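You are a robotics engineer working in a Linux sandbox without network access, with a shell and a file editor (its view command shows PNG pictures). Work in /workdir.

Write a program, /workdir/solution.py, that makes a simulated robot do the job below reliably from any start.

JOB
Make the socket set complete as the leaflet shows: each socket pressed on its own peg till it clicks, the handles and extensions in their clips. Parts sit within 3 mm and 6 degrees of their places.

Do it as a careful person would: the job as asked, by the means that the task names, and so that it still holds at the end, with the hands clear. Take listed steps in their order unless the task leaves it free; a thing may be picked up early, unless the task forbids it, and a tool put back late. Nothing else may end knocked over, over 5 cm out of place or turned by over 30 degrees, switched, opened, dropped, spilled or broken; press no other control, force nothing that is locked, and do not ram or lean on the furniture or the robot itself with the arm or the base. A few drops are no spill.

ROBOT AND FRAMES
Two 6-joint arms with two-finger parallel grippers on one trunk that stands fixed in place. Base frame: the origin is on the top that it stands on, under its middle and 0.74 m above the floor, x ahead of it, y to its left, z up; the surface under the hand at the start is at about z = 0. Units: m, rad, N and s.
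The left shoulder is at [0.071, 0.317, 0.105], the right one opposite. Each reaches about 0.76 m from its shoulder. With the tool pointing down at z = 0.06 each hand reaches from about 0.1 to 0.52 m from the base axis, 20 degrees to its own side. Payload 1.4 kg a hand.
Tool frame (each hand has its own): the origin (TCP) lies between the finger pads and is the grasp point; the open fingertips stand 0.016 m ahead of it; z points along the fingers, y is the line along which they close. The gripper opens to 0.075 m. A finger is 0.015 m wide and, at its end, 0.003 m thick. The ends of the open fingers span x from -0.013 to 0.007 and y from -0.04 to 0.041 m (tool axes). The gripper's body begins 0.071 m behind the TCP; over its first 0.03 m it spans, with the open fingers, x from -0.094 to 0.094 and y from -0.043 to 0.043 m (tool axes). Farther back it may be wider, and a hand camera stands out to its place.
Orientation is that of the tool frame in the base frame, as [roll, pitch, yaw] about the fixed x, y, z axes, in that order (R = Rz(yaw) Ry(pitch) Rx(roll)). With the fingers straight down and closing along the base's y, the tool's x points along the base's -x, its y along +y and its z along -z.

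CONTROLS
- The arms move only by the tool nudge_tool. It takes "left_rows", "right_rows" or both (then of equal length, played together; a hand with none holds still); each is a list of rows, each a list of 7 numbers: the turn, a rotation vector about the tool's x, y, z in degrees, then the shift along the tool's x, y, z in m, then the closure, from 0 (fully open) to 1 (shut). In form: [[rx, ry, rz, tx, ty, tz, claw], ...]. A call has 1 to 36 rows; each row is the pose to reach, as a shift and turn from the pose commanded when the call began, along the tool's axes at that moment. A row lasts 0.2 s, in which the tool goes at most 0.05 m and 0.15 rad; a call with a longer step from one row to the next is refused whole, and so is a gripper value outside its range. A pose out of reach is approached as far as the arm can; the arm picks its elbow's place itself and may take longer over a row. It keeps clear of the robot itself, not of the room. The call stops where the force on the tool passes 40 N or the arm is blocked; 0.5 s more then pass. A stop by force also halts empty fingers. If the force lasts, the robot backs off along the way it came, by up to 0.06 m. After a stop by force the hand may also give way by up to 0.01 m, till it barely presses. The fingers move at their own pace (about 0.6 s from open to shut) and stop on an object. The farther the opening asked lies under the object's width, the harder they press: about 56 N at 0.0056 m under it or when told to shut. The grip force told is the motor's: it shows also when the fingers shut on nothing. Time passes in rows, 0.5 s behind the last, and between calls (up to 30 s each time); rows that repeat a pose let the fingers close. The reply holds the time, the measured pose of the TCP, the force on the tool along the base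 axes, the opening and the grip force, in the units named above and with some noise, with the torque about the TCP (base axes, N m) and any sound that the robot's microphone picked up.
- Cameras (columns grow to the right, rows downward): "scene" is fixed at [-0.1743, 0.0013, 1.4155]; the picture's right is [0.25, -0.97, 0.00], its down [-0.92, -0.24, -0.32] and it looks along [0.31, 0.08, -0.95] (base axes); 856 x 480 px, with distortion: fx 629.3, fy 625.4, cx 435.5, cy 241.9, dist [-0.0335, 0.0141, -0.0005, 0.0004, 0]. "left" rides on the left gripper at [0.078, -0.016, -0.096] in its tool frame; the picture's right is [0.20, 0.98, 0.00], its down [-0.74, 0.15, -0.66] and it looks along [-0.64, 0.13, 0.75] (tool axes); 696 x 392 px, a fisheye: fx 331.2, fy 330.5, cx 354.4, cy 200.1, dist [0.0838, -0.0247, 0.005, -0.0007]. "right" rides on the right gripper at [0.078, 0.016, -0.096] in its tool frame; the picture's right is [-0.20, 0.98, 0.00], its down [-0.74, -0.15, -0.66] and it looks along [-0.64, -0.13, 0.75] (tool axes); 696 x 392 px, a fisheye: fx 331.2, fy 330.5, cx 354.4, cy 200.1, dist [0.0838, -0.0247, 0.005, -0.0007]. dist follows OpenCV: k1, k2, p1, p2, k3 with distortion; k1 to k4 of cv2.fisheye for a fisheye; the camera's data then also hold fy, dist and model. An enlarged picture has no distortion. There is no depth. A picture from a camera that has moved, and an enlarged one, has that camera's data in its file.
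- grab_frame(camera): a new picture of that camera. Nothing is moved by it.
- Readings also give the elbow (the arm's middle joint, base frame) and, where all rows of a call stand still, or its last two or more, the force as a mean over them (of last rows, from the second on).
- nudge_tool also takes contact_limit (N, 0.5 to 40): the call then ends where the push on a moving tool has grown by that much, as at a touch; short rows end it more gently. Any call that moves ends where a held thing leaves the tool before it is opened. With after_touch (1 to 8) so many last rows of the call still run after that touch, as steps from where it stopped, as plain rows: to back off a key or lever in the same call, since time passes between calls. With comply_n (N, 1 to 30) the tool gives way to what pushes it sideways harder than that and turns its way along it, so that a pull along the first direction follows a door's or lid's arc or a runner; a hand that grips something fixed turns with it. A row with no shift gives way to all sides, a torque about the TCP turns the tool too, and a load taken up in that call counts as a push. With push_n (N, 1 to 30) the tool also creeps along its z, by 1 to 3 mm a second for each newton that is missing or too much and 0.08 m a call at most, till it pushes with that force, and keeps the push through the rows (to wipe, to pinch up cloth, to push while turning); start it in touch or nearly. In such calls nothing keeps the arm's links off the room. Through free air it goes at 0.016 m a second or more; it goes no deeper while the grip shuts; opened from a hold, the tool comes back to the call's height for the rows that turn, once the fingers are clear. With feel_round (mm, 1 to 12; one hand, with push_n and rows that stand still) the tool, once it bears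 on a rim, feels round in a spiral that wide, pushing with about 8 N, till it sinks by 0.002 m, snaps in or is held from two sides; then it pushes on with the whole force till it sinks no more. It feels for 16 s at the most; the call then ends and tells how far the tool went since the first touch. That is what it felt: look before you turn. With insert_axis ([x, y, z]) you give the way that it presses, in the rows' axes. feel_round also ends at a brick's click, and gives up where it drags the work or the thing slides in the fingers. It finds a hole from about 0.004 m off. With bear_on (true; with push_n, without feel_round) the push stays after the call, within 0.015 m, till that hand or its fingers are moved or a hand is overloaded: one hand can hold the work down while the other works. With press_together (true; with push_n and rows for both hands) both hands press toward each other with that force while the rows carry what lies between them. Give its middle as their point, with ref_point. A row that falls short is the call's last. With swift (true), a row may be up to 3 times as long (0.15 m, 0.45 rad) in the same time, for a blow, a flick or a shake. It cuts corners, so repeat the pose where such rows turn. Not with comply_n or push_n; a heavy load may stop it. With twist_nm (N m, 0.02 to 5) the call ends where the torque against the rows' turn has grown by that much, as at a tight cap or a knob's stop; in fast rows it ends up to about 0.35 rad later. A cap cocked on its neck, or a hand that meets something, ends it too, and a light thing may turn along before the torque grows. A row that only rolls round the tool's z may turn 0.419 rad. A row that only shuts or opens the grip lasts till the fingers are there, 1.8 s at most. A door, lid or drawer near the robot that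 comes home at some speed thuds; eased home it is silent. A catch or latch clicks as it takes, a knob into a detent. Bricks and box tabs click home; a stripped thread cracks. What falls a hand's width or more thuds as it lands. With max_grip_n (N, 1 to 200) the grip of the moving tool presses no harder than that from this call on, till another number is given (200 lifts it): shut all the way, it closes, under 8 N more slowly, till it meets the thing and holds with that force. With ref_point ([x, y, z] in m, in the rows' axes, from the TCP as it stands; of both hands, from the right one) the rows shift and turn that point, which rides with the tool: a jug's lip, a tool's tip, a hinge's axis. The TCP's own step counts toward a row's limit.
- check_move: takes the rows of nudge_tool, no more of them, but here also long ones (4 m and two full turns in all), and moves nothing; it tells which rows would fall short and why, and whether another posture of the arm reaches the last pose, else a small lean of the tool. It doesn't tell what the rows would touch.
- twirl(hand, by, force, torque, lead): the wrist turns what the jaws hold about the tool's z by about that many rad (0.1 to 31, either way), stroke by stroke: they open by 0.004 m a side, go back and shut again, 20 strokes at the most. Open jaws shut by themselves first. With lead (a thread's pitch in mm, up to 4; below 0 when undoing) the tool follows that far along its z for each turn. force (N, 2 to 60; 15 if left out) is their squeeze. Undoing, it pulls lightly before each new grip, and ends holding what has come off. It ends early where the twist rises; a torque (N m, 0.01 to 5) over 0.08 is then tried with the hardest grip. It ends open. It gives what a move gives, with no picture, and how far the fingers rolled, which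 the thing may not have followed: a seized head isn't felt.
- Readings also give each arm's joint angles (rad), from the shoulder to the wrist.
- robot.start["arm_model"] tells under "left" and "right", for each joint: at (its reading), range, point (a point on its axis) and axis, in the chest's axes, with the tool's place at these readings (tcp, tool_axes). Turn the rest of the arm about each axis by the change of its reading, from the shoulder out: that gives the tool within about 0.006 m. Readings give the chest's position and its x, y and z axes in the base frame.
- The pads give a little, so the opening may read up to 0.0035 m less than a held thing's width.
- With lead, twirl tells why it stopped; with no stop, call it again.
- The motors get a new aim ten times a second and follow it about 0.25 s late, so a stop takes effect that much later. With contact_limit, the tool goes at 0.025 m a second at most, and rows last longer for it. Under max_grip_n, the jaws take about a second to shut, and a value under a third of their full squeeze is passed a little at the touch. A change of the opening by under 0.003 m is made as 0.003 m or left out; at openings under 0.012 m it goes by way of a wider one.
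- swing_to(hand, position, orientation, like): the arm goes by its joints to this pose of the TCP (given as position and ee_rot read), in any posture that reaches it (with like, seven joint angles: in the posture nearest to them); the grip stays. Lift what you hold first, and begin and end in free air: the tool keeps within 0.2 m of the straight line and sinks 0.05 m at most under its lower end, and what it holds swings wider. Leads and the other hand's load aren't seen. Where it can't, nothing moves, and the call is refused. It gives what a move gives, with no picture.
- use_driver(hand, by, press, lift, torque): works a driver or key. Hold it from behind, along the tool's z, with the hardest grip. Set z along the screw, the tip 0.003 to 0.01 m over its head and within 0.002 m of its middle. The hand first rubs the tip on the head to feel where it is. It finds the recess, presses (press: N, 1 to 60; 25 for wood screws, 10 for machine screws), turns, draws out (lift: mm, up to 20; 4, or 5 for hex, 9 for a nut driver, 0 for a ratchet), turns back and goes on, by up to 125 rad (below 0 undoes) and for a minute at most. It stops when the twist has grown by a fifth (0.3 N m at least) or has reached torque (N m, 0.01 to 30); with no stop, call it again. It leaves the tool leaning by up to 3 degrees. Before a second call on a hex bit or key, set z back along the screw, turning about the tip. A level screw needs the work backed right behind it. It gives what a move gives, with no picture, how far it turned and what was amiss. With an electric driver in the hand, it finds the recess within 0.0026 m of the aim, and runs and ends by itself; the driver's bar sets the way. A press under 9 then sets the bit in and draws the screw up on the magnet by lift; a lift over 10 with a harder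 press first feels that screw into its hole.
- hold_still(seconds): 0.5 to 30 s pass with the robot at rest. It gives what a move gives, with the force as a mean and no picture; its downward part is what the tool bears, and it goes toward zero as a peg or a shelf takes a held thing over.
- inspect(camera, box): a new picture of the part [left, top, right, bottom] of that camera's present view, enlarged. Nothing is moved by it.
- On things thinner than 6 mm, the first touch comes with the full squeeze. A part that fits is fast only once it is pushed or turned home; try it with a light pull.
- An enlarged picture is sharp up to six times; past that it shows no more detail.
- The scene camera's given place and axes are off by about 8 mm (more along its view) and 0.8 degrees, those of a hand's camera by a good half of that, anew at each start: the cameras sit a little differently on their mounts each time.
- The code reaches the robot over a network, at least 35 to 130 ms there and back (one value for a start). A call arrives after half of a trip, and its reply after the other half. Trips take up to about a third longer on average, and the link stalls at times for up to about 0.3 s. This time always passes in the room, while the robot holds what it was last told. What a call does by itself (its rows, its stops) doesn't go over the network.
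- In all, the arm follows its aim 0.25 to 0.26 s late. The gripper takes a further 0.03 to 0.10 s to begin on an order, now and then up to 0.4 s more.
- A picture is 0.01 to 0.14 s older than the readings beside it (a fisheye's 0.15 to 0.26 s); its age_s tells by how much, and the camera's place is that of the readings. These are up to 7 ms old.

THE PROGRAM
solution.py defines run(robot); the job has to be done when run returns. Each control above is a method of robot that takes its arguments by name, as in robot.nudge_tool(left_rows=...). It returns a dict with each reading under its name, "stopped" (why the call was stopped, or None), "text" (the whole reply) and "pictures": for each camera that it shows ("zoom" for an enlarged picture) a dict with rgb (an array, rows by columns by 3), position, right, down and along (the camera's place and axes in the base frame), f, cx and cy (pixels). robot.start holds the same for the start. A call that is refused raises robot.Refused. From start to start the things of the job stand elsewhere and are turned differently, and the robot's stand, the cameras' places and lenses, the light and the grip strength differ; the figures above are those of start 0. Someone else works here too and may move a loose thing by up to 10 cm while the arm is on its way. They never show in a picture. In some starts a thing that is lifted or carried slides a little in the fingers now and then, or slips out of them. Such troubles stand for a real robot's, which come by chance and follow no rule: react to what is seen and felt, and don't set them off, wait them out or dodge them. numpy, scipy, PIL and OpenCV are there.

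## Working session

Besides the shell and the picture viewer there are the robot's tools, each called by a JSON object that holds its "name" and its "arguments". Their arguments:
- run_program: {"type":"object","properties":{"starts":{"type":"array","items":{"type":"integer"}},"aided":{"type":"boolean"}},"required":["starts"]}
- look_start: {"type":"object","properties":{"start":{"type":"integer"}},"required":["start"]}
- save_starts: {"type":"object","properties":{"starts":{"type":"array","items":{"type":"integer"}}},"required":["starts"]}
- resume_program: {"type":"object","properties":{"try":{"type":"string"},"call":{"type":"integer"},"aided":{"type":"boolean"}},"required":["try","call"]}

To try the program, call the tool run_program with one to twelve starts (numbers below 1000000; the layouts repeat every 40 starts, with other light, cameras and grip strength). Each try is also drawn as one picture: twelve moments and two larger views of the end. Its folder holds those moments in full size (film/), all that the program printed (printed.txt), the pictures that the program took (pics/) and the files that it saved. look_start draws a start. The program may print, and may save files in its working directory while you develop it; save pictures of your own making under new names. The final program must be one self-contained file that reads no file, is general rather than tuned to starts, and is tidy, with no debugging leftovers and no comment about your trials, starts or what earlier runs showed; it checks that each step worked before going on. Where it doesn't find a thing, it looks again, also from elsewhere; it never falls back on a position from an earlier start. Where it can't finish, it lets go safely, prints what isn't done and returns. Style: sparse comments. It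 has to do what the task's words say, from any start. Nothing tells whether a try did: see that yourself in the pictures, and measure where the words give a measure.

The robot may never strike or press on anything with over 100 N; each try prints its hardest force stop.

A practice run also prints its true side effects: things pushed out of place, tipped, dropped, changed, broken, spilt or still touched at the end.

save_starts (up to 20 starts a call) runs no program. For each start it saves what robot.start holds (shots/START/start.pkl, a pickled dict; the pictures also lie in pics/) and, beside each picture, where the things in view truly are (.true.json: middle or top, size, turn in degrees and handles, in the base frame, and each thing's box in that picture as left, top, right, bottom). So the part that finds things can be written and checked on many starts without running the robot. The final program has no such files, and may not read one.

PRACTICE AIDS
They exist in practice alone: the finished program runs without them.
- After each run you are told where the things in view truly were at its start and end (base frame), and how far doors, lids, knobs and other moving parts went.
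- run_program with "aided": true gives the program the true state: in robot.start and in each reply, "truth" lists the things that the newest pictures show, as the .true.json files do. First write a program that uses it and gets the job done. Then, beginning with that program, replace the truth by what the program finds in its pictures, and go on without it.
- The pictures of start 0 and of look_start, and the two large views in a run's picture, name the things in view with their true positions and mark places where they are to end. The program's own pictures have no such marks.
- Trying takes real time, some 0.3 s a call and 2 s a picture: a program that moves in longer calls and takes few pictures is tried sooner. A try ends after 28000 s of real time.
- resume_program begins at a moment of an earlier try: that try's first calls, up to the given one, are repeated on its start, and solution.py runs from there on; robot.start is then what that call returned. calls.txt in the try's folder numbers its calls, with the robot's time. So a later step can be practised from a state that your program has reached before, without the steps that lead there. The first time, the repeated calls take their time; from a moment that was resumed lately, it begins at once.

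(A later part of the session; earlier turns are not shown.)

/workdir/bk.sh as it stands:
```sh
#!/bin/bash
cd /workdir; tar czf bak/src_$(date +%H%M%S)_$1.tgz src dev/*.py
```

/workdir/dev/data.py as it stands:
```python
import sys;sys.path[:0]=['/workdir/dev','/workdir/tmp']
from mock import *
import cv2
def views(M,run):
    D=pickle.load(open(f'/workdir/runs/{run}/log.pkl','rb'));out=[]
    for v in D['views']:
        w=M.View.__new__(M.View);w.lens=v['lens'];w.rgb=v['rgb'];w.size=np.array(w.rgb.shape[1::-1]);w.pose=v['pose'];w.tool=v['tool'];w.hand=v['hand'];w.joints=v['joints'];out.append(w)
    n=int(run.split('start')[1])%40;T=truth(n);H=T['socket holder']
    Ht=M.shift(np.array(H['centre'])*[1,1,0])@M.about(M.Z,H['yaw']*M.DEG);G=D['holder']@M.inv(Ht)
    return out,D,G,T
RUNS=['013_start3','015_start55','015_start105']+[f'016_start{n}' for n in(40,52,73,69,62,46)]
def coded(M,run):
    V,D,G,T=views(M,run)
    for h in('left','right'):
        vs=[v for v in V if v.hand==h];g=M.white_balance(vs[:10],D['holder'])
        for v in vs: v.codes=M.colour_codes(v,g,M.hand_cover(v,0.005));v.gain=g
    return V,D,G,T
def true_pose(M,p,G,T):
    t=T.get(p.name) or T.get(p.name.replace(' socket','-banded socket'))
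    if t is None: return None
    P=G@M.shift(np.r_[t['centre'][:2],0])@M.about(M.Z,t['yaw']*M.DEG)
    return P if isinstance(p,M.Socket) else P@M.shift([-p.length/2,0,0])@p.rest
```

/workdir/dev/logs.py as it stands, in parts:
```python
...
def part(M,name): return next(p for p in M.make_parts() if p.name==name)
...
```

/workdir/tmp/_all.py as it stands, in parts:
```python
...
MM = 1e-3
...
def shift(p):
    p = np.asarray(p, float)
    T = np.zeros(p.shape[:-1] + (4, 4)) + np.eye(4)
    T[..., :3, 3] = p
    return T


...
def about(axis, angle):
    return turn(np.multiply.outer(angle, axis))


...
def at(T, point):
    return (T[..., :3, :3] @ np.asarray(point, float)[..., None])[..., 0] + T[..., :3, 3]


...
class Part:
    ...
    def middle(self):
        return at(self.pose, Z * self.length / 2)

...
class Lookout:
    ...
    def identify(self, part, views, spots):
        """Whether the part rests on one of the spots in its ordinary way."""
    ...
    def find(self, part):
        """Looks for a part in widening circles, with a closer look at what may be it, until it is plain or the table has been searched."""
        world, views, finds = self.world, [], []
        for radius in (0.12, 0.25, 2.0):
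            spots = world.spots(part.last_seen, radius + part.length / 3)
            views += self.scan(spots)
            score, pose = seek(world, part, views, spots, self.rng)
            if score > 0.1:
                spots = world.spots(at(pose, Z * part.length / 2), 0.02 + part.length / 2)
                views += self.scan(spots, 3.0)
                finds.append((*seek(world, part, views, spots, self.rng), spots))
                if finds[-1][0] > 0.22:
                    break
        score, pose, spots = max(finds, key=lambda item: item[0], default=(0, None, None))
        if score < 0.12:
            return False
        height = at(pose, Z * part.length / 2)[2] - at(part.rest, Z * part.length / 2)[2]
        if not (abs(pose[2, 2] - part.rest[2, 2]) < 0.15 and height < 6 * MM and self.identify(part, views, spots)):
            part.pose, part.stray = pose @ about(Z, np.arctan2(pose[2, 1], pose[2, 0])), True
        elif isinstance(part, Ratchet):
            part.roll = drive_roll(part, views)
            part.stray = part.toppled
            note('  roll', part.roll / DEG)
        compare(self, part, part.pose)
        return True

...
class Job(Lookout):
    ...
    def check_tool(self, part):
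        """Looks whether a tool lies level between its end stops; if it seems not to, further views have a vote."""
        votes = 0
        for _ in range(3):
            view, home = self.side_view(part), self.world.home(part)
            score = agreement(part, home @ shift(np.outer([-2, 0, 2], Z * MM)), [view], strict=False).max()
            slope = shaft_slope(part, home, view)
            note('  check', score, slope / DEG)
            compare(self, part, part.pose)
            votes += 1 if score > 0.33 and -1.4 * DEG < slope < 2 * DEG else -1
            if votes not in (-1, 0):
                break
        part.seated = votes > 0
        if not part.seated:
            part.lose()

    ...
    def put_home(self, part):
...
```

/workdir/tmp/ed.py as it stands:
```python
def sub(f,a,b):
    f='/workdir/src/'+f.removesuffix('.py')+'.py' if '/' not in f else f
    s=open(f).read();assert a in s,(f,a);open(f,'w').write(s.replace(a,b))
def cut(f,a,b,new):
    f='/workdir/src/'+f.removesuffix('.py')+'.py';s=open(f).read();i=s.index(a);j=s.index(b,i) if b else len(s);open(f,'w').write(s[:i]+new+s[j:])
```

```bash
cd /workdir && cat > tmp/e1.py <<'EOF'
import sys
sys.path.insert(0, 'tmp')
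from ed import *
sub('h_look', """        height = at(pose, Z * part.length / 2)[2] - at(part.rest, Z * part.length / 2)[2]
        if not (abs(pose[2, 2] - part.rest[2, 2]) < 0.15 and height < 6 * MM and self.identify(part, views, spots)):
            part.pose, part.stray = pose @ about(Z, np.arctan2(pose[2, 1], pose[2, 0])), True
""", """        middle = at(pose, Z * part.length / 2)
        ordinary = abs(pose[2, 2] - part.rest[2, 2]) < 0.15 and middle[2] < at(part.rest, Z * part.length / 2)[2] + 6 * MM
        if not (ordinary and self.identify(part, views, spots)):
            if ordinary and isinstance(part, Socket):
                pose = shift(middle * [1, 1, 0]) @ part.upside_down
            part.pose, part.stray = pose @ about(Z, np.arctan2(pose[2, 1], pose[2, 0])), True
""")
sub('i_job', "        for _ in range(3):\n            for part in self.world.parts:\n                self.put_home(part)", "        for _ in range(4):\n            for part in self.world.parts:\n                self.put_home(part)")
EOF
python tmp/e1.py && cat src/e_arm.py src/f_world.py
```

```text
# ---------------------------------------------------------------- an arm

FULL_OPENING = 75 * MM


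class Arm:
    """Moves one arm in true poses, making up for its friction and for the errors of its readings."""
    FRICTION = np.array([9, 15, 16, 12, 12, 13]) * 1e-3
    STIFFNESS = np.array([80, 80, 80, 10, 10, 10])
    PLAY = np.array([3.2, 1.4, 1.1, 2.6, 3.6, 6.2]) * 1e-3
    # Spread of the errors: twist of the base, joint offsets, twist of the camera's mount.
    SPREAD = np.array([25, 25, 8, 20, 20, 25, 5, 20, 20, 70, 30, 60, 2, 2, 7, 6, 6, 6]) * 1e-3
    REPEATABILITY = np.array([0.5, 0.5, 0.5, 2.7, 2.7, 2.7]) * 1e-3

    def __init__(self, robot, hand):
        self.robot, self.hand, self.reply = robot, hand, robot.start
        self.side = 1 if hand == 'left' else -1
        model = robot.start['arm_model'][hand]
        self.read_base = shift(np.add([*model['point'][0][:2], model['point'][1][2]], robot.start['chest position']))
        self.read_mount = inv(self.read_pose()) @ camera_pose(robot.start['pictures'][hand])
        self.lens = View(robot.start['pictures'][hand])
        self.gain = np.ones(3, np.float32)
        self.errors = np.zeros(len(self.SPREAD))
        self.sightings = []
        self.refused = []
        self.aim, self.aim_known = self.joints, False
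        self.edges = np.array([-self.FRICTION, self.FRICTION])
        self.opening = FULL_OPENING
        self.held = None
        self.hold = None
        self.width = 0.0
        self.sounds = ''

    def reading(self, name):
        return self.reply[f'{self.hand}_{name}']

    def read_pose(self):
        T = shift(self.reading('position'))
        T[:3, :3] = Rotation.from_euler('xyz', self.reading('ee_rot')).as_matrix()
        return T

    @property
    def joints(self):
        return inverse(inv(self.read_base) @ self.read_pose())

    @property
    def base(self):
        return self.read_base @ untwist(self.errors[:6])

    @property
    def mount(self):
        return self.read_mount @ untwist(self.errors[12:])

    @property
    def pose(self):
        return self.pose_for(self.with_play(self.joints))

    @property
    def parking(self):
        return inverse(downward([0.16, 0, 0.05], 0, 0.06)) - self.errors[6:12]

    @property
    def clicked(self):
        return 'snap' in self.sounds or 'click' in self.sounds

    def with_play(self, q):
        return q + self.PLAY * np.tanh((q - self.aim) / 0.003)

    def pose_for(self, q):
        return self.base @ forward(q + self.errors[6:12])

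    def joints_for(self, T):
        return inverse(inv(self.base) @ T) - self.errors[6:12]

    def reaches(self, T, room=0.05):
        q = self.joints_for(T)
        return np.minimum(joint_room(q), joint_room(q + self.errors[6:12])) > room

    # -- seeing

    def look(self, box=None):
        if box is None:
            view = View(self.robot.grab_frame(camera=self.hand)['pictures'][self.hand])
        else:
            view = View(self.robot.inspect(camera=self.hand, box=[int(b) for b in box])['pictures']['zoom'])
        view.joints = self.with_play(inverse(inv(self.read_base) @ view.read_pose @ inv(self.read_mount)))
        view.arm, view.opening = self, self.reading('gripper_width')
        return self.place_view(view)

    def place_view(self, view):
        view.tool = self.pose_for(view.joints)
        view.pose = view.tool @ self.mount
        view.gain = self.gain
        view.codes = view.backdrop = np.where(hand_cover(view), np.int32(-1), colour_codes(view.smooth(0.6)))
        return view

    def calibrate(self, q, camera, information):
        """Adds a measured camera pose and fits the arm's errors to all of them."""
        covariance = inv(information + np.eye(6)) + np.diag(self.REPEATABILITY ** 2)
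        self.sightings.append((q, camera, np.linalg.cholesky(inv(covariance)).T))
        joints, cameras, weights = map(np.array, zip(*self.sightings))

        def misses(e):
            tools = self.read_base @ untwist(e[:6]) @ forward(joints + e[6:12])
            miss = twist(inv(tools) @ cameras @ inv(self.read_mount @ untwist(e[12:])))
            return np.r_[(weights @ miss[..., None]).ravel(), e / self.SPREAD]

        self.errors = least_squares(misses, self.errors, loss='huber', f_scale=2.5, x_scale=self.SPREAD).x

    # -- moving

    def command(self, control, **arguments):
        try:
            self.reply = getattr(self.robot, control)(**arguments)
        except self.robot.Refused as refusal:
            raise Trouble(f'the {self.hand} arm refused a move: {refusal}') from None
        self.sounds += ''.join(line for line in self.reply['text'].splitlines() if 'heard' in line)
        if self.held and self.reading('gripper_width') < self.width - 4 * MM or 'left the tool' in (self.reply['stopped'] or ''):
            self.aim, self.aim_known = self.joints, False
            part, self.held = self.held, None
            if part:
                part.pose = self.pose @ self.hold
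                part.lose()
            raise Trouble(f'something slipped out of the {self.hand} hand')

    def resync(self, rise=0.0):
        """Commands an absolute pose, for when the commanded pose is not known."""
        T = shift(Z * rise) @ self.read_pose()
        self.command('swing_to', hand=self.hand, position=T[:3, 3].tolist(), like=self.reading('joint angles'),
                     orientation=Rotation.from_matrix(T[:3, :3]).as_euler('xyz').tolist())
        self.aim, self.aim_known = inverse(inv(self.read_base) @ T), not self.reply['stopped']

    def send(self, aims, opening=None):
        """Plays joint aims as rows, split so that no row and no call is too long."""
        self.opening = self.opening if opening is None else opening
        rows = [self.aim]
        for aim in np.clip(aims, LOWEST + 0.002, HIGHEST - 0.002):
            step = twist(inv(forward(rows[-1])) @ forward(aim))
            count = int(max(norm(step[:3]) / 0.04, norm(step[3:]) / 0.125)) + 1
            rows.extend(np.linspace(rows[-1], aim, count + 1)[1:])
        for first in range(1, len(rows), 36):
            chunk = np.array(rows[first:first + 36])
            moves = twist(inv(forward(self.aim)) @ forward(chunk))
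            table = np.c_[moves[:, 3:] / DEG, moves[:, :3], np.full(len(chunk), 1 - self.opening / FULL_OPENING)]
            self.command('nudge_tool', **{f'{self.hand}_rows': table.tolist()})
            self.aim = chunk[-1]
            guarded = "robot's body" in self.reply['text']
            if guarded:
                self.refused.append(chunk[abs(chunk - self.joints).max(1).argmin()])
            if guarded or self.reply['stopped'] or abs(self.joints - self.aim).max() > 0.25:
                self.aim, self.aim_known = self.joints, False
                raise Trouble(f'the {self.hand} arm stopped: {self.reply["stopped"] or "short of its aim"}')

    def yielding(self, q, point, force):
        """How far the joints give way to a force on a point of the tool."""
        frames = joint_frames(q)
        point = at(frames[-1], point)
        torques = [(frame[..., :3, :3] @ axis * np.cross(point - frame[..., :3, 3], force)).sum(-1) for frame, axis in zip(frames, AXES)]
        return np.stack(torques, -1) / self.STIFFNESS

    def sag(self, q):
        if self.held is None:
            return np.zeros(6)
        return self.yielding(q, at(self.hold, Z * self.held.balance), -Z * self.held.weight)

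    def follow(self, path, opening=None, learn=True):
        """Leads each joint by its friction and its load, so that the arm itself passes through the path."""
        aims, rest, lead = [], self.with_play(self.joints), np.zeros(6)
        ahead = self.aim - rest + self.sag(rest)
        for q in path:
            moving = abs(q - rest) > 0.002
            lead = np.where(moving, np.sign(q - rest), lead)
            rest = np.where(moving, q, rest)
            ahead = np.where(lead, np.where(lead > 0, self.edges[1], self.edges[0]) + lead * self.PLAY, ahead)
            aims.append(rest + ahead - self.sag(q))
        self.send(aims + aims[-1:], opening)
        if learn:
            lag = np.clip(rest + lead * self.PLAY - self.joints, -0.02, 0.02)
            self.edges += 0.5 * lag * np.array([lead < 0, lead > 0])

    def line(self, goal, step=0.015, learn=True):
        """Moves the tool along a straight line."""
        start = self.pose
        move = twist(inv(start) @ goal)
        count = int(max(norm(move[:3]) / step, norm(move[3:]) / 0.08)) + 1
        parts = np.r_[np.arange(1, count), count - 0.3, count] / count
        path = self.joints_for(start @ untwist(np.outer(parts, move)))
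        if joint_room(path[-1]) < 0:
            raise Trouble(f'a pose is out of reach for the {self.hand} arm')
        self.follow(path, learn=learn)

    def settle(self, goal, point, tolerance, tries=5):
        """Repeats the move until a point of the tool is near enough to where the goal has it."""
        for _ in range(tries):
            self.line(goal)
            miss = at(self.pose, point) - at(goal, point)
            note('     in', miss / MM)
            if norm(miss * [1, 1, 0.6]) < tolerance:
                break

    def swing(self, waypoints, opening=None):
        """Moves joint by joint through the waypoints."""
        path = [self.joints]
        for q in waypoints:
            span = max(abs(q - path[-1]).max() / 0.08, norm((forward(q) - forward(path[-1]))[:3, 3]) / 0.03)
            count = int(span) + 1
            path.extend(path[-1] + np.outer(np.r_[np.arange(1, count), count - 0.3, count] / count, q - path[-1]))
        self.follow(path[1:], opening)

    def push(self, point, force):
        """Presses on with a point of the tool from where it stands, by aiming past it."""
        q = self.joints_for(shift(unit(force) * 3 * MM) @ self.pose)
        way = q - self.with_play(self.joints)
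        lead = np.where(way > 0, self.edges[1], self.edges[0]) * (abs(way) > 0.002)
        try:
            self.send([q + lead - self.sag(q) + self.yielding(q, point, force)] * 2)
        except Trouble:
            if self.held is None or not self.clicked:
                raise

    def relax(self):
        """Stops pressing on whatever the tool touches, so that the hand stays still when it opens."""
        self.send([self.joints + self.edges.mean(0)] * 2)

    def set_opening(self, opening):
        self.send([self.aim] * 3, opening)


# ---------------------------------------------------------------- clearance and routes

def hand_spheres(opening):
    """The gripper as rows of x, y, z and radius in the tool's frame."""
    rows = []
    for z in (16, 10, 4, -2, -10, -20, -30, -42, -54):
        back = np.interp(z, [-54, -49, -39, -20, 1, 16], [-97, -80, -60, -40, -20, -6])
        thick = np.interp(z, [-54, -30, -10, 16], [22, 14, 7, 3])
        for x in np.linspace(back, 7, int((7 - back) / (7 if z > -15 else 16)) + 2):
            rows += [(x, side * (opening / 2 / MM + y), z, 0) for side in (-1, 1) for y in (0, thick)]
    rows += [(x, y, -78, 16) for x in np.linspace(-86, 0, 6) for y in np.linspace(-34, 34, 5)]
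    rows += [(x, y, -108, 21) for x in (30, 58, 86) for y in (-18, 18)]
    rows += [(-44, 0, z, 32) for z in (-110, -140, -170)]
    return np.array(rows) * MM


def outlines(view, solids):
    """The outlines of convex solids, given by their points, that lie before the camera."""
    return [cv2.convexHull((view.project(points) + 0.5).clip(-5e3, 5e3).astype(np.int32))
            for points in solids if ((points - view.eye) @ view.pose[:3, 2]).min() > 0]


def silhouette(view, solids, grow):
    mask = np.zeros(view.size[::-1], np.uint8)
    for polygon in outlines(view, solids):
        cv2.fillConvexPoly(mask, polygon, 1)
    return cv2.dilate(mask, np.ones((2 * grow + 1,) * 2, np.uint8)) > 0


def hand_cover(view):
    """The pixels of a hand camera's view that its own fingers cover, and the picture's border."""
    points = hand_spheres(view.opening)[:, :3]
    solids = [points[(side * points[:, 1] > 0) & (points[:, 2] > low) & (points[:, 2] < high)]
              for side in (-1, 1) for low, high in ((-0.021, 0.02), (-0.06, -0.019))]
    solids.append(grid([-0.09, 0.007], np.linspace(-0.045, 0.045, 5), [-0.064, -0.075]))
    mask = silhouette(view, [apply(view.tool, solid) for solid in solids], 4)
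    return np.pad(mask[3:-3, 3:-3], 3, constant_values=True)


def cylinder(radius, heights):
    return on_side(range(0, 360, 20), radius, heights)


def part_solids(part, pose):
    """The part as short cylinders, each with its colour."""
    return [(colour, apply(pose, cylinder(r, z))) for z0, z1, r, colour in part.sections
            for ends in [np.linspace(z0, z1, int((z1 - z0) / 0.04) + 2)] for z in zip(ends, ends[1:])]


def tiles(pose, low, high, heights):
    """A flat box in pieces that are small enough to stay convex in a fisheye's picture."""
    counts = np.ceil((high - low) / 0.065)
    size = (high - low) / counts
    return [apply(pose, grid([x, x + size[0]], [y, y + size[1]], heights)) for x, y in low + grid(*map(np.arange, counts)) * size]


def part_surface(part):
    return np.array([(r * np.cos(a), r * np.sin(a), z) for z0, z1, r, _ in part.sections
                     for z, a in grid(np.linspace(z0, z1, int((z1 - z0) / 0.015) + 2), np.arange(8) * np.pi / 4)])


# Spheres of the links as joint frame, x, y, z and radius.
LINK_SPHERES = ([(1, 0, 0, z, 40) for z in range(120, 240, 36)] + [(2, 0, 0, 0, 50), (2, -48, 0, 0, 46)]
                + [(2, -60, 0, z, 36) for z in range(40, 220, 42)]
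                + [(3, 0, 0, 0, 44), (3, 0, 0, 74, 38), (3, -38, 0, 74, 40), (3, -72, 0, 74, 40)])
LINK_RADII = np.array([row[4] for row in LINK_SPHERES]) * MM


def link_centres(arm, q):
    frames = [arm.base @ frame for frame in joint_frames(q + arm.errors[6:12])[:4]]
    return np.stack([at(frames[j], np.array(p) * MM) for j, *p, _ in LINK_SPHERES], -2)


def gaps(points, centres, radii):
    """Distance from each point to the nearest of the spheres."""
    squares = (points ** 2).sum(-1)[..., None] + (centres ** 2).sum(-1)[:, None] - 2 * points @ centres.swapaxes(1, 2)
    return (np.sqrt(np.maximum(squares, 0)) - radii).min(-1)


@dataclass
class Obstacle:
    """A box, or a cylinder about z, given by its middle's pose and half sizes, and the room to leave around it."""
    pose: np.ndarray
    half: np.ndarray
    room: float

    def distance(self, points):
        local = abs((points - self.pose[:3, 3]) @ self.pose[:3, :3])
        if len(self.half) == 2:
            local = np.stack([np.hypot(local[..., 0], local[..., 1]), local[..., 2]], -1)
        beyond = local - self.half
        return norm(np.maximum(beyond, 0), axis=-1) + np.minimum(beyond.max(-1), 0) - self.room


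def part_obstacles(part, pose, room):
    return [Obstacle(pose @ shift(Z * (z0 + z1) / 2), np.array([r, (z1 - z0) / 2]), room)
            for z0, z1, r, _ in part.sections]


def rounded_box(x, z, *sizes):
    return Obstacle(shift([x * MM, 0, z * MM]), np.multiply(sizes[:3], MM), sizes[3] * MM)


def guard_slack(arm, q, opening, load):
    """Room from the hand and its load to the feet and upper arms, as the robot's guard reckons it; the other arm is parked."""
    y = opening / 2 / MM
    half = np.array([(-1, y - 2, -3, 15), (-35, y - 3, -59, 32), (0, y + 16, -55, 14), (-55, 31, -77, 17), (-5, 38, -75, 9), (-47, 6, -177, 32)])
    spheres = np.vstack([np.vstack([half, half * [1, -1, 1, 1], (84, -19 * arm.side, -112, 18), (73, 0, -111, 3)]) * MM, load])
    own = apply(forward(q), spheres[:, :3])
    distances = []
    for points, joints, spare in ((own, q, 5 * MM), (own + Y * 2 * arm.read_base[1, 3], arm.parking, 25 * MM)):
        turned = apply(inv(joint_frames(joints)[1]), points)
        distances += [rounded_box(-3, -77, 20, 83, 24, 21).distance(points) - spare, rounded_box(-9, 22, 8, 0, 23, 46).distance(turned) - spare,
                      rounded_box(-15, 115, 30, 9, 144, 18).distance(turned) - spare]
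    return (distances - spheres[:, 3]).min((0, 2))


TABLE_HALF_WIDTH = 0.615
TABLE = np.array([[-0.04, -0.6], [0.66, 0.6]])
PARKED_HAND = np.array([(x, 0, z) for x in (-0.06, 0, 0.06) for z in (-0.02, -0.09)])


class World:
    """What is known to stand where."""

    def __init__(self, arms):
        self.arms = arms
        self.parts = make_parts()
        self.holder = None
        self.table_middle = None
        self.leaflet = None

    def home(self, part):
        return self.holder @ part.home

    @property
    def pole(self):
        return np.mean([(a.base @ inv(a.read_base))[:3, 3] for a in self.arms], 0) * [1, 1, 0]

    @property
    def columns(self):
        return [self.pole] + [arm.base[:3, 3] * [1, 1, 0] for arm in self.arms]

    def fixtures(self):
        """Tall things, which the whole arm has to avoid."""
        foot, width = self.holder @ shift(Y * (HOLDER_HALF[1] - 0.01)), 0.7
        if self.leaflet is not None:
            foot, width = self.leaflet, LEAFLET_SIZE[0]
        sheet = foot @ about(X, LEAFLET_LEAN) @ shift([0, LEAFLET_SIZE[1] / 2, -0.08])
        wall = shift([0, self.table_middle[1] - TABLE_HALF_WIDTH - 1, 0])
        return [Obstacle(sheet, np.r_[width / 2, LEAFLET_SIZE[1] / 2, 0.08], 0.01),
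                Obstacle(shift(self.pole), np.array([0.05, 0.06]), 0.0),
                Obstacle(shift(self.pole) @ about(Y, -0.18), np.array([0.038, 1.0]), 0.0), Obstacle(wall, np.array([3.0, 1.0, 3.0]), 0.0)]

    def obstacles(self, without=(), wary=False):
        """Low things, which only the hand can meet. If wary, a part that is missing may stand anywhere."""
        floor = TALLEST * (wary and any(part.pose is None for part in self.parts))
        found = [Obstacle(shift(Z * (floor - 1)), np.ones(3), -4 * MM),
                 Obstacle(self.holder @ shift(Z * PLATE / 2), np.r_[HOLDER_HALF, PLATE / 2], -2 * MM)]
        for a in self.arms:
            foot = shift(a.base[:3, 3] * [1, 1, 0])
            found += [Obstacle(foot, np.array([0.042, 0.1]), 0.0), Obstacle(foot, np.array([0.037, 0.102, 0.003]), -4 * MM)]
        for part in self.parts:
            if part.pose is not None and part not in without:
                found += part_obstacles(part, part.pose, 0.0 if part.seated else 2 * MM)
            found += [Obstacle(self.holder @ shift(middle), half, 0.0) for middle, half in part.mounts]
        return found

    def slack(self, arm, q, opening, without=(), wary=False):
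        """Least distance from the arm at each of the joint poses q to anything else, up to 0.05 m."""
        load = np.pad(apply(arm.hold, part_surface(arm.held)), ((0, 0), (0, 1))) if arm.held else np.zeros((0, 4))
        spheres = np.vstack([hand_spheres(opening), load])
        tools = arm.pose_for(q)
        points, radii = apply(tools, spheres[:, :3]), spheres[:, 3]
        least = np.full(len(q), 0.05)
        fixtures = self.fixtures()
        obstacles = fixtures + self.obstacles([*without, arm.held], wary)
        for group in (spheres[:, 2] < -0.025, spheres[:, 2] >= -0.025):
            some, sizes = points[:, group], radii[group]
            middles = some.mean(1)
            extent = (norm(some[0] - middles[0], axis=1) + sizes).max()
            for obstacle in obstacles:
                near = obstacle.distance(middles) - extent < least
                if near.any():
                    least[near] = np.minimum(least[near], (obstacle.distance(some[near]) - sizes).min(1))
        links = link_centres(arm, q)
        for fixture in fixtures:
            least = np.minimum(least, (fixture.distance(links) - LINK_RADII).min(1))
        outer = (radii > 0) | (np.arange(len(radii)) % 7 == 0)
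        mine, sizes = points[:, outer], radii[outer]
        least = np.minimum(least, guard_slack(arm, q, opening, load))
        other = next(a for a in self.arms if a is not arm)
        theirs = np.vstack([link_centres(other, other.parking), apply(other.pose_for(other.parking), PARKED_HAND)])
        mine, sizes = np.concatenate([mine, links], 1), np.r_[sizes, LINK_RADII]
        least = np.minimum(least, (gaps(mine, theirs[None], 0.065) - sizes).min(1))
        for refused in arm.refused:
            least[abs(q - refused).max(1) < 0.06] = -0.01
        return least

    def neighbours(self, part, reach):
        """The loose parts within reach of this one, nearest first."""
        surface = apply(part.pose, part_surface(part))
        gap = {other: min(thing.distance(surface).min() for thing in part_obstacles(other, other.pose, 0))
               for other in self.parts if other is not part and other.pose is not None and not other.seated}
        return sorted((other for other in gap if gap[other] < reach), key=gap.get)

    def spots(self, centre=None, radius=2.0):
        """Points of the table in front of the leaflet, within a circle."""
        spots = grid(np.arange(-0.03, 0.66, 0.004), self.table_middle[1] + np.arange(-0.6, 0.6, 0.004), [0])
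        spots = spots[(abs(apply(inv(self.leaflet), spots)[:, :2] - [0, 0.09]) > [LEAFLET_SIZE[0] / 2, 0.09]).any(1)]
        return spots if centre is None else spots[norm((spots - centre)[:, :2], axis=1) < radius]

    def free(self, spots):
        """Those of the spots on which nothing is known to stand."""
        free = (abs(apply(inv(self.holder), spots)[:, :2]) > HOLDER_HALF).any(1)
        for part in self.parts:
            if part.pose is not None and not part.seated:
                for thing in part_obstacles(part, part.pose, 6 * MM):
                    free &= thing.distance(spots + Z * thing.pose[2, 3]) > 0
        return spots[free]

    def hidden(self, eyes, points):
        """Whether the robot's columns or the leaflet lie between each eye and each point."""
        rays = (points - eyes[:, None])[..., :2]
        hidden = np.zeros(rays.shape[:2], bool)
        for column in self.columns:
            to_column = (column - eyes)[:, None, :2]
            share = np.clip((to_column * rays).sum(-1) / (rays * rays).sum(-1), 0, 1)
            hidden |= norm(to_column - share[..., None] * rays, axis=-1) < 0.065
        if self.leaflet is not None:
            to_sheet = inv(self.leaflet @ about(X, LEAFLET_LEAN))
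            a, b = apply(to_sheet, eyes)[:, None], apply(to_sheet, points)[None]
            crossing = a + (b - a) * (a[..., 2:] / (a[..., 2:] - b[..., 2:] + 1e-9))
            hidden |= (a[..., 2] * b[..., 2] < 0) & (abs(crossing[..., 0]) < LEAFLET_SIZE[0] / 2)
        return hidden

    def route(self, arm, goal, opening, rng, margin=0.018):
        """Joint waypoints to the goal that keep clear of everything."""
        start = arm.joints

        def slack(q):
            return self.slack(arm, q, max(opening, arm.width if arm.held else arm.opening), wary=True)

        ends = slack(np.array([start, goal]))

        def clear(a, b):
            q = np.linspace(a, b, int(abs(b - a).max() / 0.06) + 2)
            tools = arm.pose_for(q)[:, :3, 3]
            need = margin
            for end, room in zip((start, goal), ends):
                need = np.minimum(need, room - 0.002 + 0.2 * norm(tools - arm.pose_for(end)[:3, 3], axis=1))
            return bool((slack(q) > need).all())

        if clear(start, goal):
            return [goal]
        for rise in (0.02, 0.04, 0.065, 0.1):
            a, b = (q - np.eye(6)[1] * rise / norm(forward(q)[:2, 3]) for q in (start, goal))
            if min(joint_room(a), joint_room(b)) > 0.03 and clear(a, b) and clear(start, a) and clear(b, goal):
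                return [a, b, goal]
        vias = start + np.clip(rng.uniform(-0.3, 1.3, (500, 1)), 0, 1) * (goal - start)
        vias[:, 1:5] += rng.random((500, 1)) * (arm.parking - vias)[:, 1:5]
        vias += rng.normal(0, 1, (500, 6)) * rng.uniform(0.02, 0.4, (500, 1))
        vias = vias[(joint_room(vias) > 0.05) & (abs(vias[:, 1:4].sum(1) - np.pi) < 0.9)]
        vias = vias[slack(vias) > margin]
        vias = vias[np.argsort(norm(vias - start, axis=1) + norm(vias - goal, axis=1))]
        outward, inward = [], []
        for via in vias:
            first, last = clear(start, via), clear(via, goal)
            if first and last:
                return [via, goal]
            outward += [via] * first
            inward += [via] * last
            pairs = [(via, q) for q in inward[-6:]] * first + [(q, via) for q in outward[-6:]] * last
            for pair in pairs:
                if clear(*pair):
                    return [*pair, goal]
        if margin > 0.008:
            return self.route(arm, goal, opening, rng, 0.6 * margin)
        raise Trouble(f'no clear route for the {arm.hand} arm')
```

```bash
cd /workdir && cat src/c_vision.py; cat fin.sh mk.sh ev.sh; cat dev/x1.py
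```

```text
# ---------------------------------------------------------------- pictures and edge fitting

def camera_pose(picture):
    T = shift(picture['position'])
    u, _, v = np.linalg.svd(np.array([picture['right'], picture['down'], picture['along']]).T)
    T[:3, :3] = u @ v
    return T


class View:
    """A picture together with the pose of its camera."""

    def __init__(self, picture):
        self.lens = {key: picture[key] for key in ('f', 'fy', 'cx', 'cy', 'model', 'dist') if key in picture}
        self.rgb = picture['rgb']
        self.size = np.array(self.rgb.shape[1::-1])
        self.read_pose = camera_pose(picture)
        self.pose = self.read_pose
        self.gain = np.ones(3, np.float32)

    @property
    def eye(self):
        return self.pose[:3, 3]

    def image_of(self, local):
        x, y, z = np.moveaxis(local, -1, 0)
        k = self.lens.get('dist')
        if self.lens.get('model') == 'fisheye':
            r = np.hypot(x, y) + 1e-12
            t = np.minimum(np.arctan2(r, z), 1.5)
            gain = t * (1 + t ** 2 * (k[0] + t ** 2 * (k[1] + t ** 2 * (k[2] + t ** 2 * k[3])))) / r
            a, b = x * gain, y * gain
        else:
            a, b = x / np.maximum(z, 1e-6), y / np.maximum(z, 1e-6)
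            if k is not None:
                r2 = np.minimum(a * a + b * b, 3.0)
                gain = 1 + r2 * (k[0] + r2 * (k[1] + r2 * k[4]))
                a, b = (a * gain + 2 * k[2] * a * b + k[3] * (r2 + 2 * a * a),
                        b * gain + 2 * k[3] * a * b + k[2] * (r2 + 2 * b * b))
        lens = self.lens
        return np.stack([lens['f'] * a + lens['cx'], lens.get('fy', lens['f']) * b + lens['cy']], -1)

    def project(self, points):
        return self.image_of((points - self.eye) @ self.pose[:3, :3])

    def inside(self, pixels, border=3):
        return ((pixels > border) & (pixels < self.size - 1 - border)).all(-1)

    def smooth(self, sigma):
        return cv2.GaussianBlur(self.rgb * self.gain, (0, 0), sigma)


def sample(image, pixels):
    """Bilinear lookup for a two-dimensional array of pixel positions."""
    pixels = np.clip(pixels, -1e4, 1e4).astype(np.float32)
    return cv2.remap(image, pixels[..., 0], pixels[..., 1], cv2.INTER_LINEAR, borderMode=cv2.BORDER_REPLICATE)


def match_edges(view, image, covered, T, edges, reach):
    """Searches across each model edge for the change in colour that the edges' judge likes best."""
    points, along, outward, judge = edges
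    pixels = view.project(apply(T, points))
    tangent = view.project(apply(T, points + 1e-4 * along)) - pixels
    normal = unit(tangent[:, ::-1] * [1, -1])
    normal *= np.sign((normal * (view.project(apply(T, points + 1e-4 * outward)) - pixels)).sum(1))[:, None]
    offsets = np.arange(-reach - 1, reach + 1.01, 0.5)
    strength, score = judge(sample(image, pixels[:, None] + normal[:, None] * offsets[:, None]))
    offsets = offsets[1:-1]
    k = np.argmax((score * np.exp(-0.5 * (offsets / reach) ** 2))[:, 1:-1], 1) + 1
    i = np.arange(len(k))
    before, peak, after = strength[i, k - 1], strength[i, k], strength[i, k + 1]
    found = offsets[k] + 0.5 * np.clip(0.5 * (before - after) / np.minimum(before - 2 * peak + after, -1e-6), -1, 1)
    x, y = np.clip(pixels + 0.5, 0, view.size - 1).astype(int).T
    visible = view.inside(pixels) & ~covered[y, x]
    ok = (score[i, k] > 1) & visible
    return points[ok], (pixels + normal * found[:, None])[ok], normal[ok], int(visible.sum())


@dataclass
class Fit:
    pose: np.ndarray
    information: np.ndarray
    inliers: int
    share: float


def fit_edges(view, edges_at, start, frame, spread, reaches, covered, blur=0.8):
    """Fits a rigid pose to the picture. The prior's spread is a twist in the given frame."""
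    image = view.smooth(blur)
    local, v = inv(frame) @ start, np.zeros(6)
    nudges = np.vstack([np.zeros(6), 1e-5 * np.eye(6)])
    for reach in reaches:
        T = frame @ untwist(v) @ local
        points, targets, normals, tried = match_edges(view, image, covered, T, edges_at(T), reach)
        for _ in range(5):
            misses = ((targets - view.project(apply(frame @ untwist(v + nudges) @ local, points))) * normals).sum(-1)
            J = (misses[0] - misses[1:]).T / 1e-5
            weight = 0.25 / (1 + (misses[0] / (0.25 * reach)) ** 2) / max(1, reach / 4) ** 2
            information = J.T @ (J * weight[:, None])
            v += np.linalg.solve(information + np.diag(spread ** -2), J.T @ (weight * misses[0]) - v / spread ** 2)
    inliers = int((abs(misses[0]) < 0.5 * reaches[-1]).sum())
    return Fit(frame @ untwist(v) @ local, information, inliers, inliers / max(tried, 1))


# ---------------------------------------------------------------- the holder

PRINTED_BARS = [(-170.4, -72.5, -38, 25, 'red'), (-72.5, 24, -38, 14.6, 'steel'), (78.9, 168.9, -38, 14.6, 'steel'),
                (-168.2, -8.2, -84, 14.6, 'steel'), (7.7, 88.3, -84, 25, 'yellow'), (88.3, 167.9, -84, 14.6, 'steel')]
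PRINTED_DISC = (41.8, -38, 18.2)


def holder_edges(parts, eye):
    """Edges of the holder's rim and of the rings and outlines printed on it, for an eye in the holder's frame."""
    pieces = []

    def add(points, outward, inner, outer='plate', height=PLATE):
        outward = np.broadcast_to(np.pad(np.atleast_2d(outward), ((0, 0), (0, 1))), (len(points), 3))
        step = np.subtract(COLOURS[outer], COLOURS[inner])
        pieces.append((np.c_[points * MM, np.full(len(points), height)], np.cross(Z, outward), outward,
                       np.tile(step, (len(points), 1))))

    def compass(angles):
        return np.c_[np.cos(angles), np.sin(angles)]

    for part in parts:
        if isinstance(part, Socket):
            radius = max(part.top_radius / MM, 11) + 0.7
            n = compass(np.linspace(0, 2 * np.pi, int(2.5 * radius), endpoint=False))
            for side in (-1, 1):
                add(part.home[:2, 3] / MM + n * (radius + 1.5 * side), n * side, part.colour)
    for u0, u1, v, width, colour in PRINTED_BARS:
        u = np.arange(u0 + 2, u1 - 1, 3.0)
        for side in (-1, 1):
            add(grid(u, [v + side * width / 2]), [0, side], colour)
        if colour != 'steel':
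            add(grid([u1], v + np.arange(-6, 7, 2.0)), [1, 0], colour, 'steel')
    n = compass(np.r_[0:151:8, 210:360:8] * DEG)
    add(PRINTED_DISC[:2] + n * PRINTED_DISC[2], n, 'steel')
    for n in np.array([[1, 0], [-1, 0], [0, 1], [0, -1]]):
        half, span = abs(n) @ HOLDER_HALF, abs(n[::-1]) @ HOLDER_HALF - 0.008
        line = np.outer(np.arange(-span, span, 0.004), n[::-1])
        add((line + n * half) / MM, n, 'rim', 'table', 0 if eye[:2] @ n > half else RIM_TOP)
        half -= RIM_WIDTH
        add((line + n * half) / MM, -n, 'rim', 'plate', RIM_TOP if eye[:2] @ n > half else PLATE)
    *geometry, steps = [np.concatenate(column) for column in zip(*pieces)]

    def judge(profile):
        change = profile[:, 2:] - profile[:, :-2]
        aligned = (change * unit(steps)[:, None]).sum(2)
        likely = np.clip((aligned / (norm(change, axis=2) + 1e-6) - 0.7) / 0.2, 0, 1)
        return aligned, aligned * likely / np.maximum(3, 0.08 * norm(steps, axis=1))[:, None]

    return *geometry, judge


def holder_print(parts, u, v):
    image = np.tile(np.float32(COLOURS['plate']), u.shape + (1,))
    for part in parts:
        if isinstance(part, Socket):
            r = np.hypot(u - part.home[0, 3], v - part.home[1, 3])
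            ring = abs(r - max(part.top_radius, 11 * MM) - 0.7 * MM) < 1.5 * MM
            image[ring | (r < PEG_RADIUS)] = COLOURS[part.colour]
    u, v = u / MM, v / MM
    for u0, u1, middle, width, colour in PRINTED_BARS:
        image[(u > u0) & (u < u1) & (abs(v - middle) < width / 2)] = COLOURS[colour]
    image[np.hypot(u - PRINTED_DISC[0], v - PRINTED_DISC[1]) < PRINTED_DISC[2]] = COLOURS['steel']
    image[(abs(u) > 182) | (abs(v) > 109)] = COLOURS['rim']
    return image


def contrast(image):
    detail = cv2.GaussianBlur(image, (0, 0), 1.2) - cv2.GaussianBlur(image, (0, 0), 4.8)
    detail = detail @ np.float32([[0.5, 0.8, 0.5], [0.5, -0.8, 0.5], [0.5, 0, -1]])
    return detail / (norm(detail, axis=2, keepdims=True) + 15)


def search_holder(view, parts, guess, span, yaw_span):
    """Best match of the holder's print near a guessed pose."""
    cell = 2 * MM
    half = np.round(HOLDER_HALF / cell).astype(int)
    margin = int(span / cell)
    fine = np.meshgrid(*[(np.arange(-2 * h, 2 * h) + 0.5) * cell / 2 for h in half])
    pattern = contrast(cv2.resize(holder_print(parts, *fine), None, fx=0.5, fy=0.5, interpolation=cv2.INTER_AREA))
    u, v = np.meshgrid(*[(np.arange(-h - margin, h + margin) + 0.5) * cell for h in half])
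    plane = np.stack([u, v, 0 * u + PLATE], -1)
    image = view.smooth(1.0)
    best = (-np.inf, guess)
    for yaw in np.arange(-yaw_span, yaw_span + 0.01, 2.5 * DEG):
        T = guess @ about(Z, yaw)
        pixels = view.project(apply(T, plane))
        seen = contrast(sample(image, pixels)) * view.inside(pixels)[..., None]
        _, score, _, place = cv2.minMaxLoc(cv2.matchTemplate(seen, pattern, cv2.TM_CCORR))
        if score > best[0]:
            best = (score, T @ shift(np.r_[(np.array(place) - margin) * cell, 0]))
    return best[1]


def search_leaflet(views, holder):
    """Pose of the leaflet's lower edge, where pale paper meets the reddish table."""
    maps = []
    for view in views:
        image = view.smooth(1.0)
        reddish = np.clip(((image[..., 0] - image[..., 2]) / (image.sum(2) + 20) - 0.04) / 0.06, 0, 1)
        maps.append((np.clip((image.min(2) - 60) / 50, 0, 1) * (1 - reddish), reddish))
    half = LEAFLET_SIZE[0] / 2
    across, upward = np.linspace(-half, half, 20), np.linspace(0.01, 0.12, 8)

    def outline(grow):
        sides = apply(about(X, LEAFLET_LEAN), grid([-half - grow, half + grow], upward, [0]))
        return np.vstack([grid(across, [-grow], [0]), sides]) + Z * 4 * MM

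    best = holder @ shift(Y * (HOLDER_HALF[1] + 0.06))
    for step, count in ((0.016, 8), (0.006, 3), (0.002, 3)):
        k = np.arange(-count, count + 1)
        moves = grid(k * step, k * step * 0.6, [0], [0], [0], k * step * 3)
        poses = best @ untwist(moves)
        inner, outer = apply(poses, outline(-0.7 * step)), apply(poses, outline(0.7 * step))
        score = 0
        for view, (paper, table) in zip(views, maps):
            a, b = view.project(inner), view.project(outer)
            score += (sample(paper, a) * sample(table, b) * (view.inside(a) & view.inside(b))).sum(1)
        best = poses[score.argmax()]
    return best


def white_balance(views, holder):
    """Gains that give the holder's pale bars their known colour."""
    bars = np.vstack([grid(np.arange(u0 + 4, u1 - 3, 4.0) * MM, [v * MM], [PLATE])
                      for u0, u1, v, _, colour in PRINTED_BARS if colour == 'steel'])
    seen = []
    for view in views:
        pixels = view.project(apply(holder, bars))
        seen.extend(sample(view.smooth(0.8), pixels[None])[0][view.inside(pixels)])
    seen = np.array(seen)
    brightness = seen.sum(1)
    return np.float32([170, 173, 175] / np.median(seen[brightness > 0.8 * np.percentile(brightness, 85)], 0))


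#!/bin/bash
# the final file: src without the debugging calls
cd /workdir; python - <<'P'
import re,glob
s=''.join(open(f).read() for f in sorted(glob.glob('src/*.py')))
s=re.sub(r'(?m)^ *(note|compare|state|checkpoint)\(.*\n','',s)
s=s.replace('except Trouble as trouble:','except Trouble:')
open('solution.py','w').write(s.rstrip('\n')+'\n')
P
python dev/lint.py
#!/bin/bash
cd /workdir; cat src/*.py "$@" > solution.py; python dev/lint.py
#!/bin/bash
# ev.sh RUNPREFIX : the unusual events of each run
for d in /workdir/runs/$1*; do echo "== $(basename $d)"; python - $d <<'PY'
import sys,re
last='';out=[];n=0;leg=''
for l in open(sys.argv[1]+'/notes.txt'):
    l=re.sub(' +',' ',l.strip());c,_,t=l.partition(' ');s=None
    if t.startswith('LEG'):
        leg=t[4:];n=0
        if 'rest' in t and 'socket' in t: s=t
    elif t.startswith('down'):
        n+=1
        if n>1: s=f'retry{n} '+leg.split(' socket')[0]
    elif t.startswith(('TROUBLE','TOUR','NO WAY')): s=t.replace('TROUBLE ','T ').replace('the ','').replace('is no longer where it was','gone').replace('something slipped out of','slip')[:70]
    elif t.startswith('TEXT') and re.sub(r'TEXT \w+ ','',t)!='heard: snap': s=re.sub(r'TEXT \w+ ','',t)[:70]
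    elif t.startswith('identify'):
        v=re.findall(r'[\d.]+',t)
        if int(c)>140 or not v or float(v[0])<5.5 or (len(v)>1 and float(v[1])>.75*float(v[0])): s='id '+t[9:].replace(' socket','')
    elif t.startswith('check'):
        v=[float(x) for x in t.split()[1:]]
        if v[0]<.45 or abs(v[1])>2.2: s=t
    if s: out.append(c+' '+s)
print('; '.join(out)[:int(sys.argv[2]) if len(sys.argv)>2 else 1900])
PY
done
_run=run;_init=Job.__init__
def _i(self,robot): _init(self,robot);JOB[:]=[self]
Job.__init__=_i
def run(robot):
    t=time.time()
    try: _run(Counted(robot))
    except BaseException: print(traceback.format_exc()[-420:])
    save();print('real',round(time.time()-t),'calls',CALLS[0])
```

```bash
cd /workdir && ./bk.sh pre054 && ./mk.sh dev/dbg.py dev/x1.py && timeout 500 python dev/smoke.py 33 0.12 "grey,red s,short" 2>&1 | tail -15
```

```text
unused: ['SHOW']
Setback: the left arm stopped: force.
The set is complete.
left [] calls 213 29 s Counter() ['all.py", line 922, in set_opening\n    self.send([self.aim] * 3, opening)\n    ~~~~~~~~~^^^^^^^^^^^^^^^^^^^^^^^^^\n  File "/workdir/tmp/_all.py", line 848, in send\n    raise Trouble(f\'the {self.hand} arm stopped: {self.reply["stopped"] or "short of its aim"}\')\n_all.Trouble: the left arm stopped: force\n']
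```

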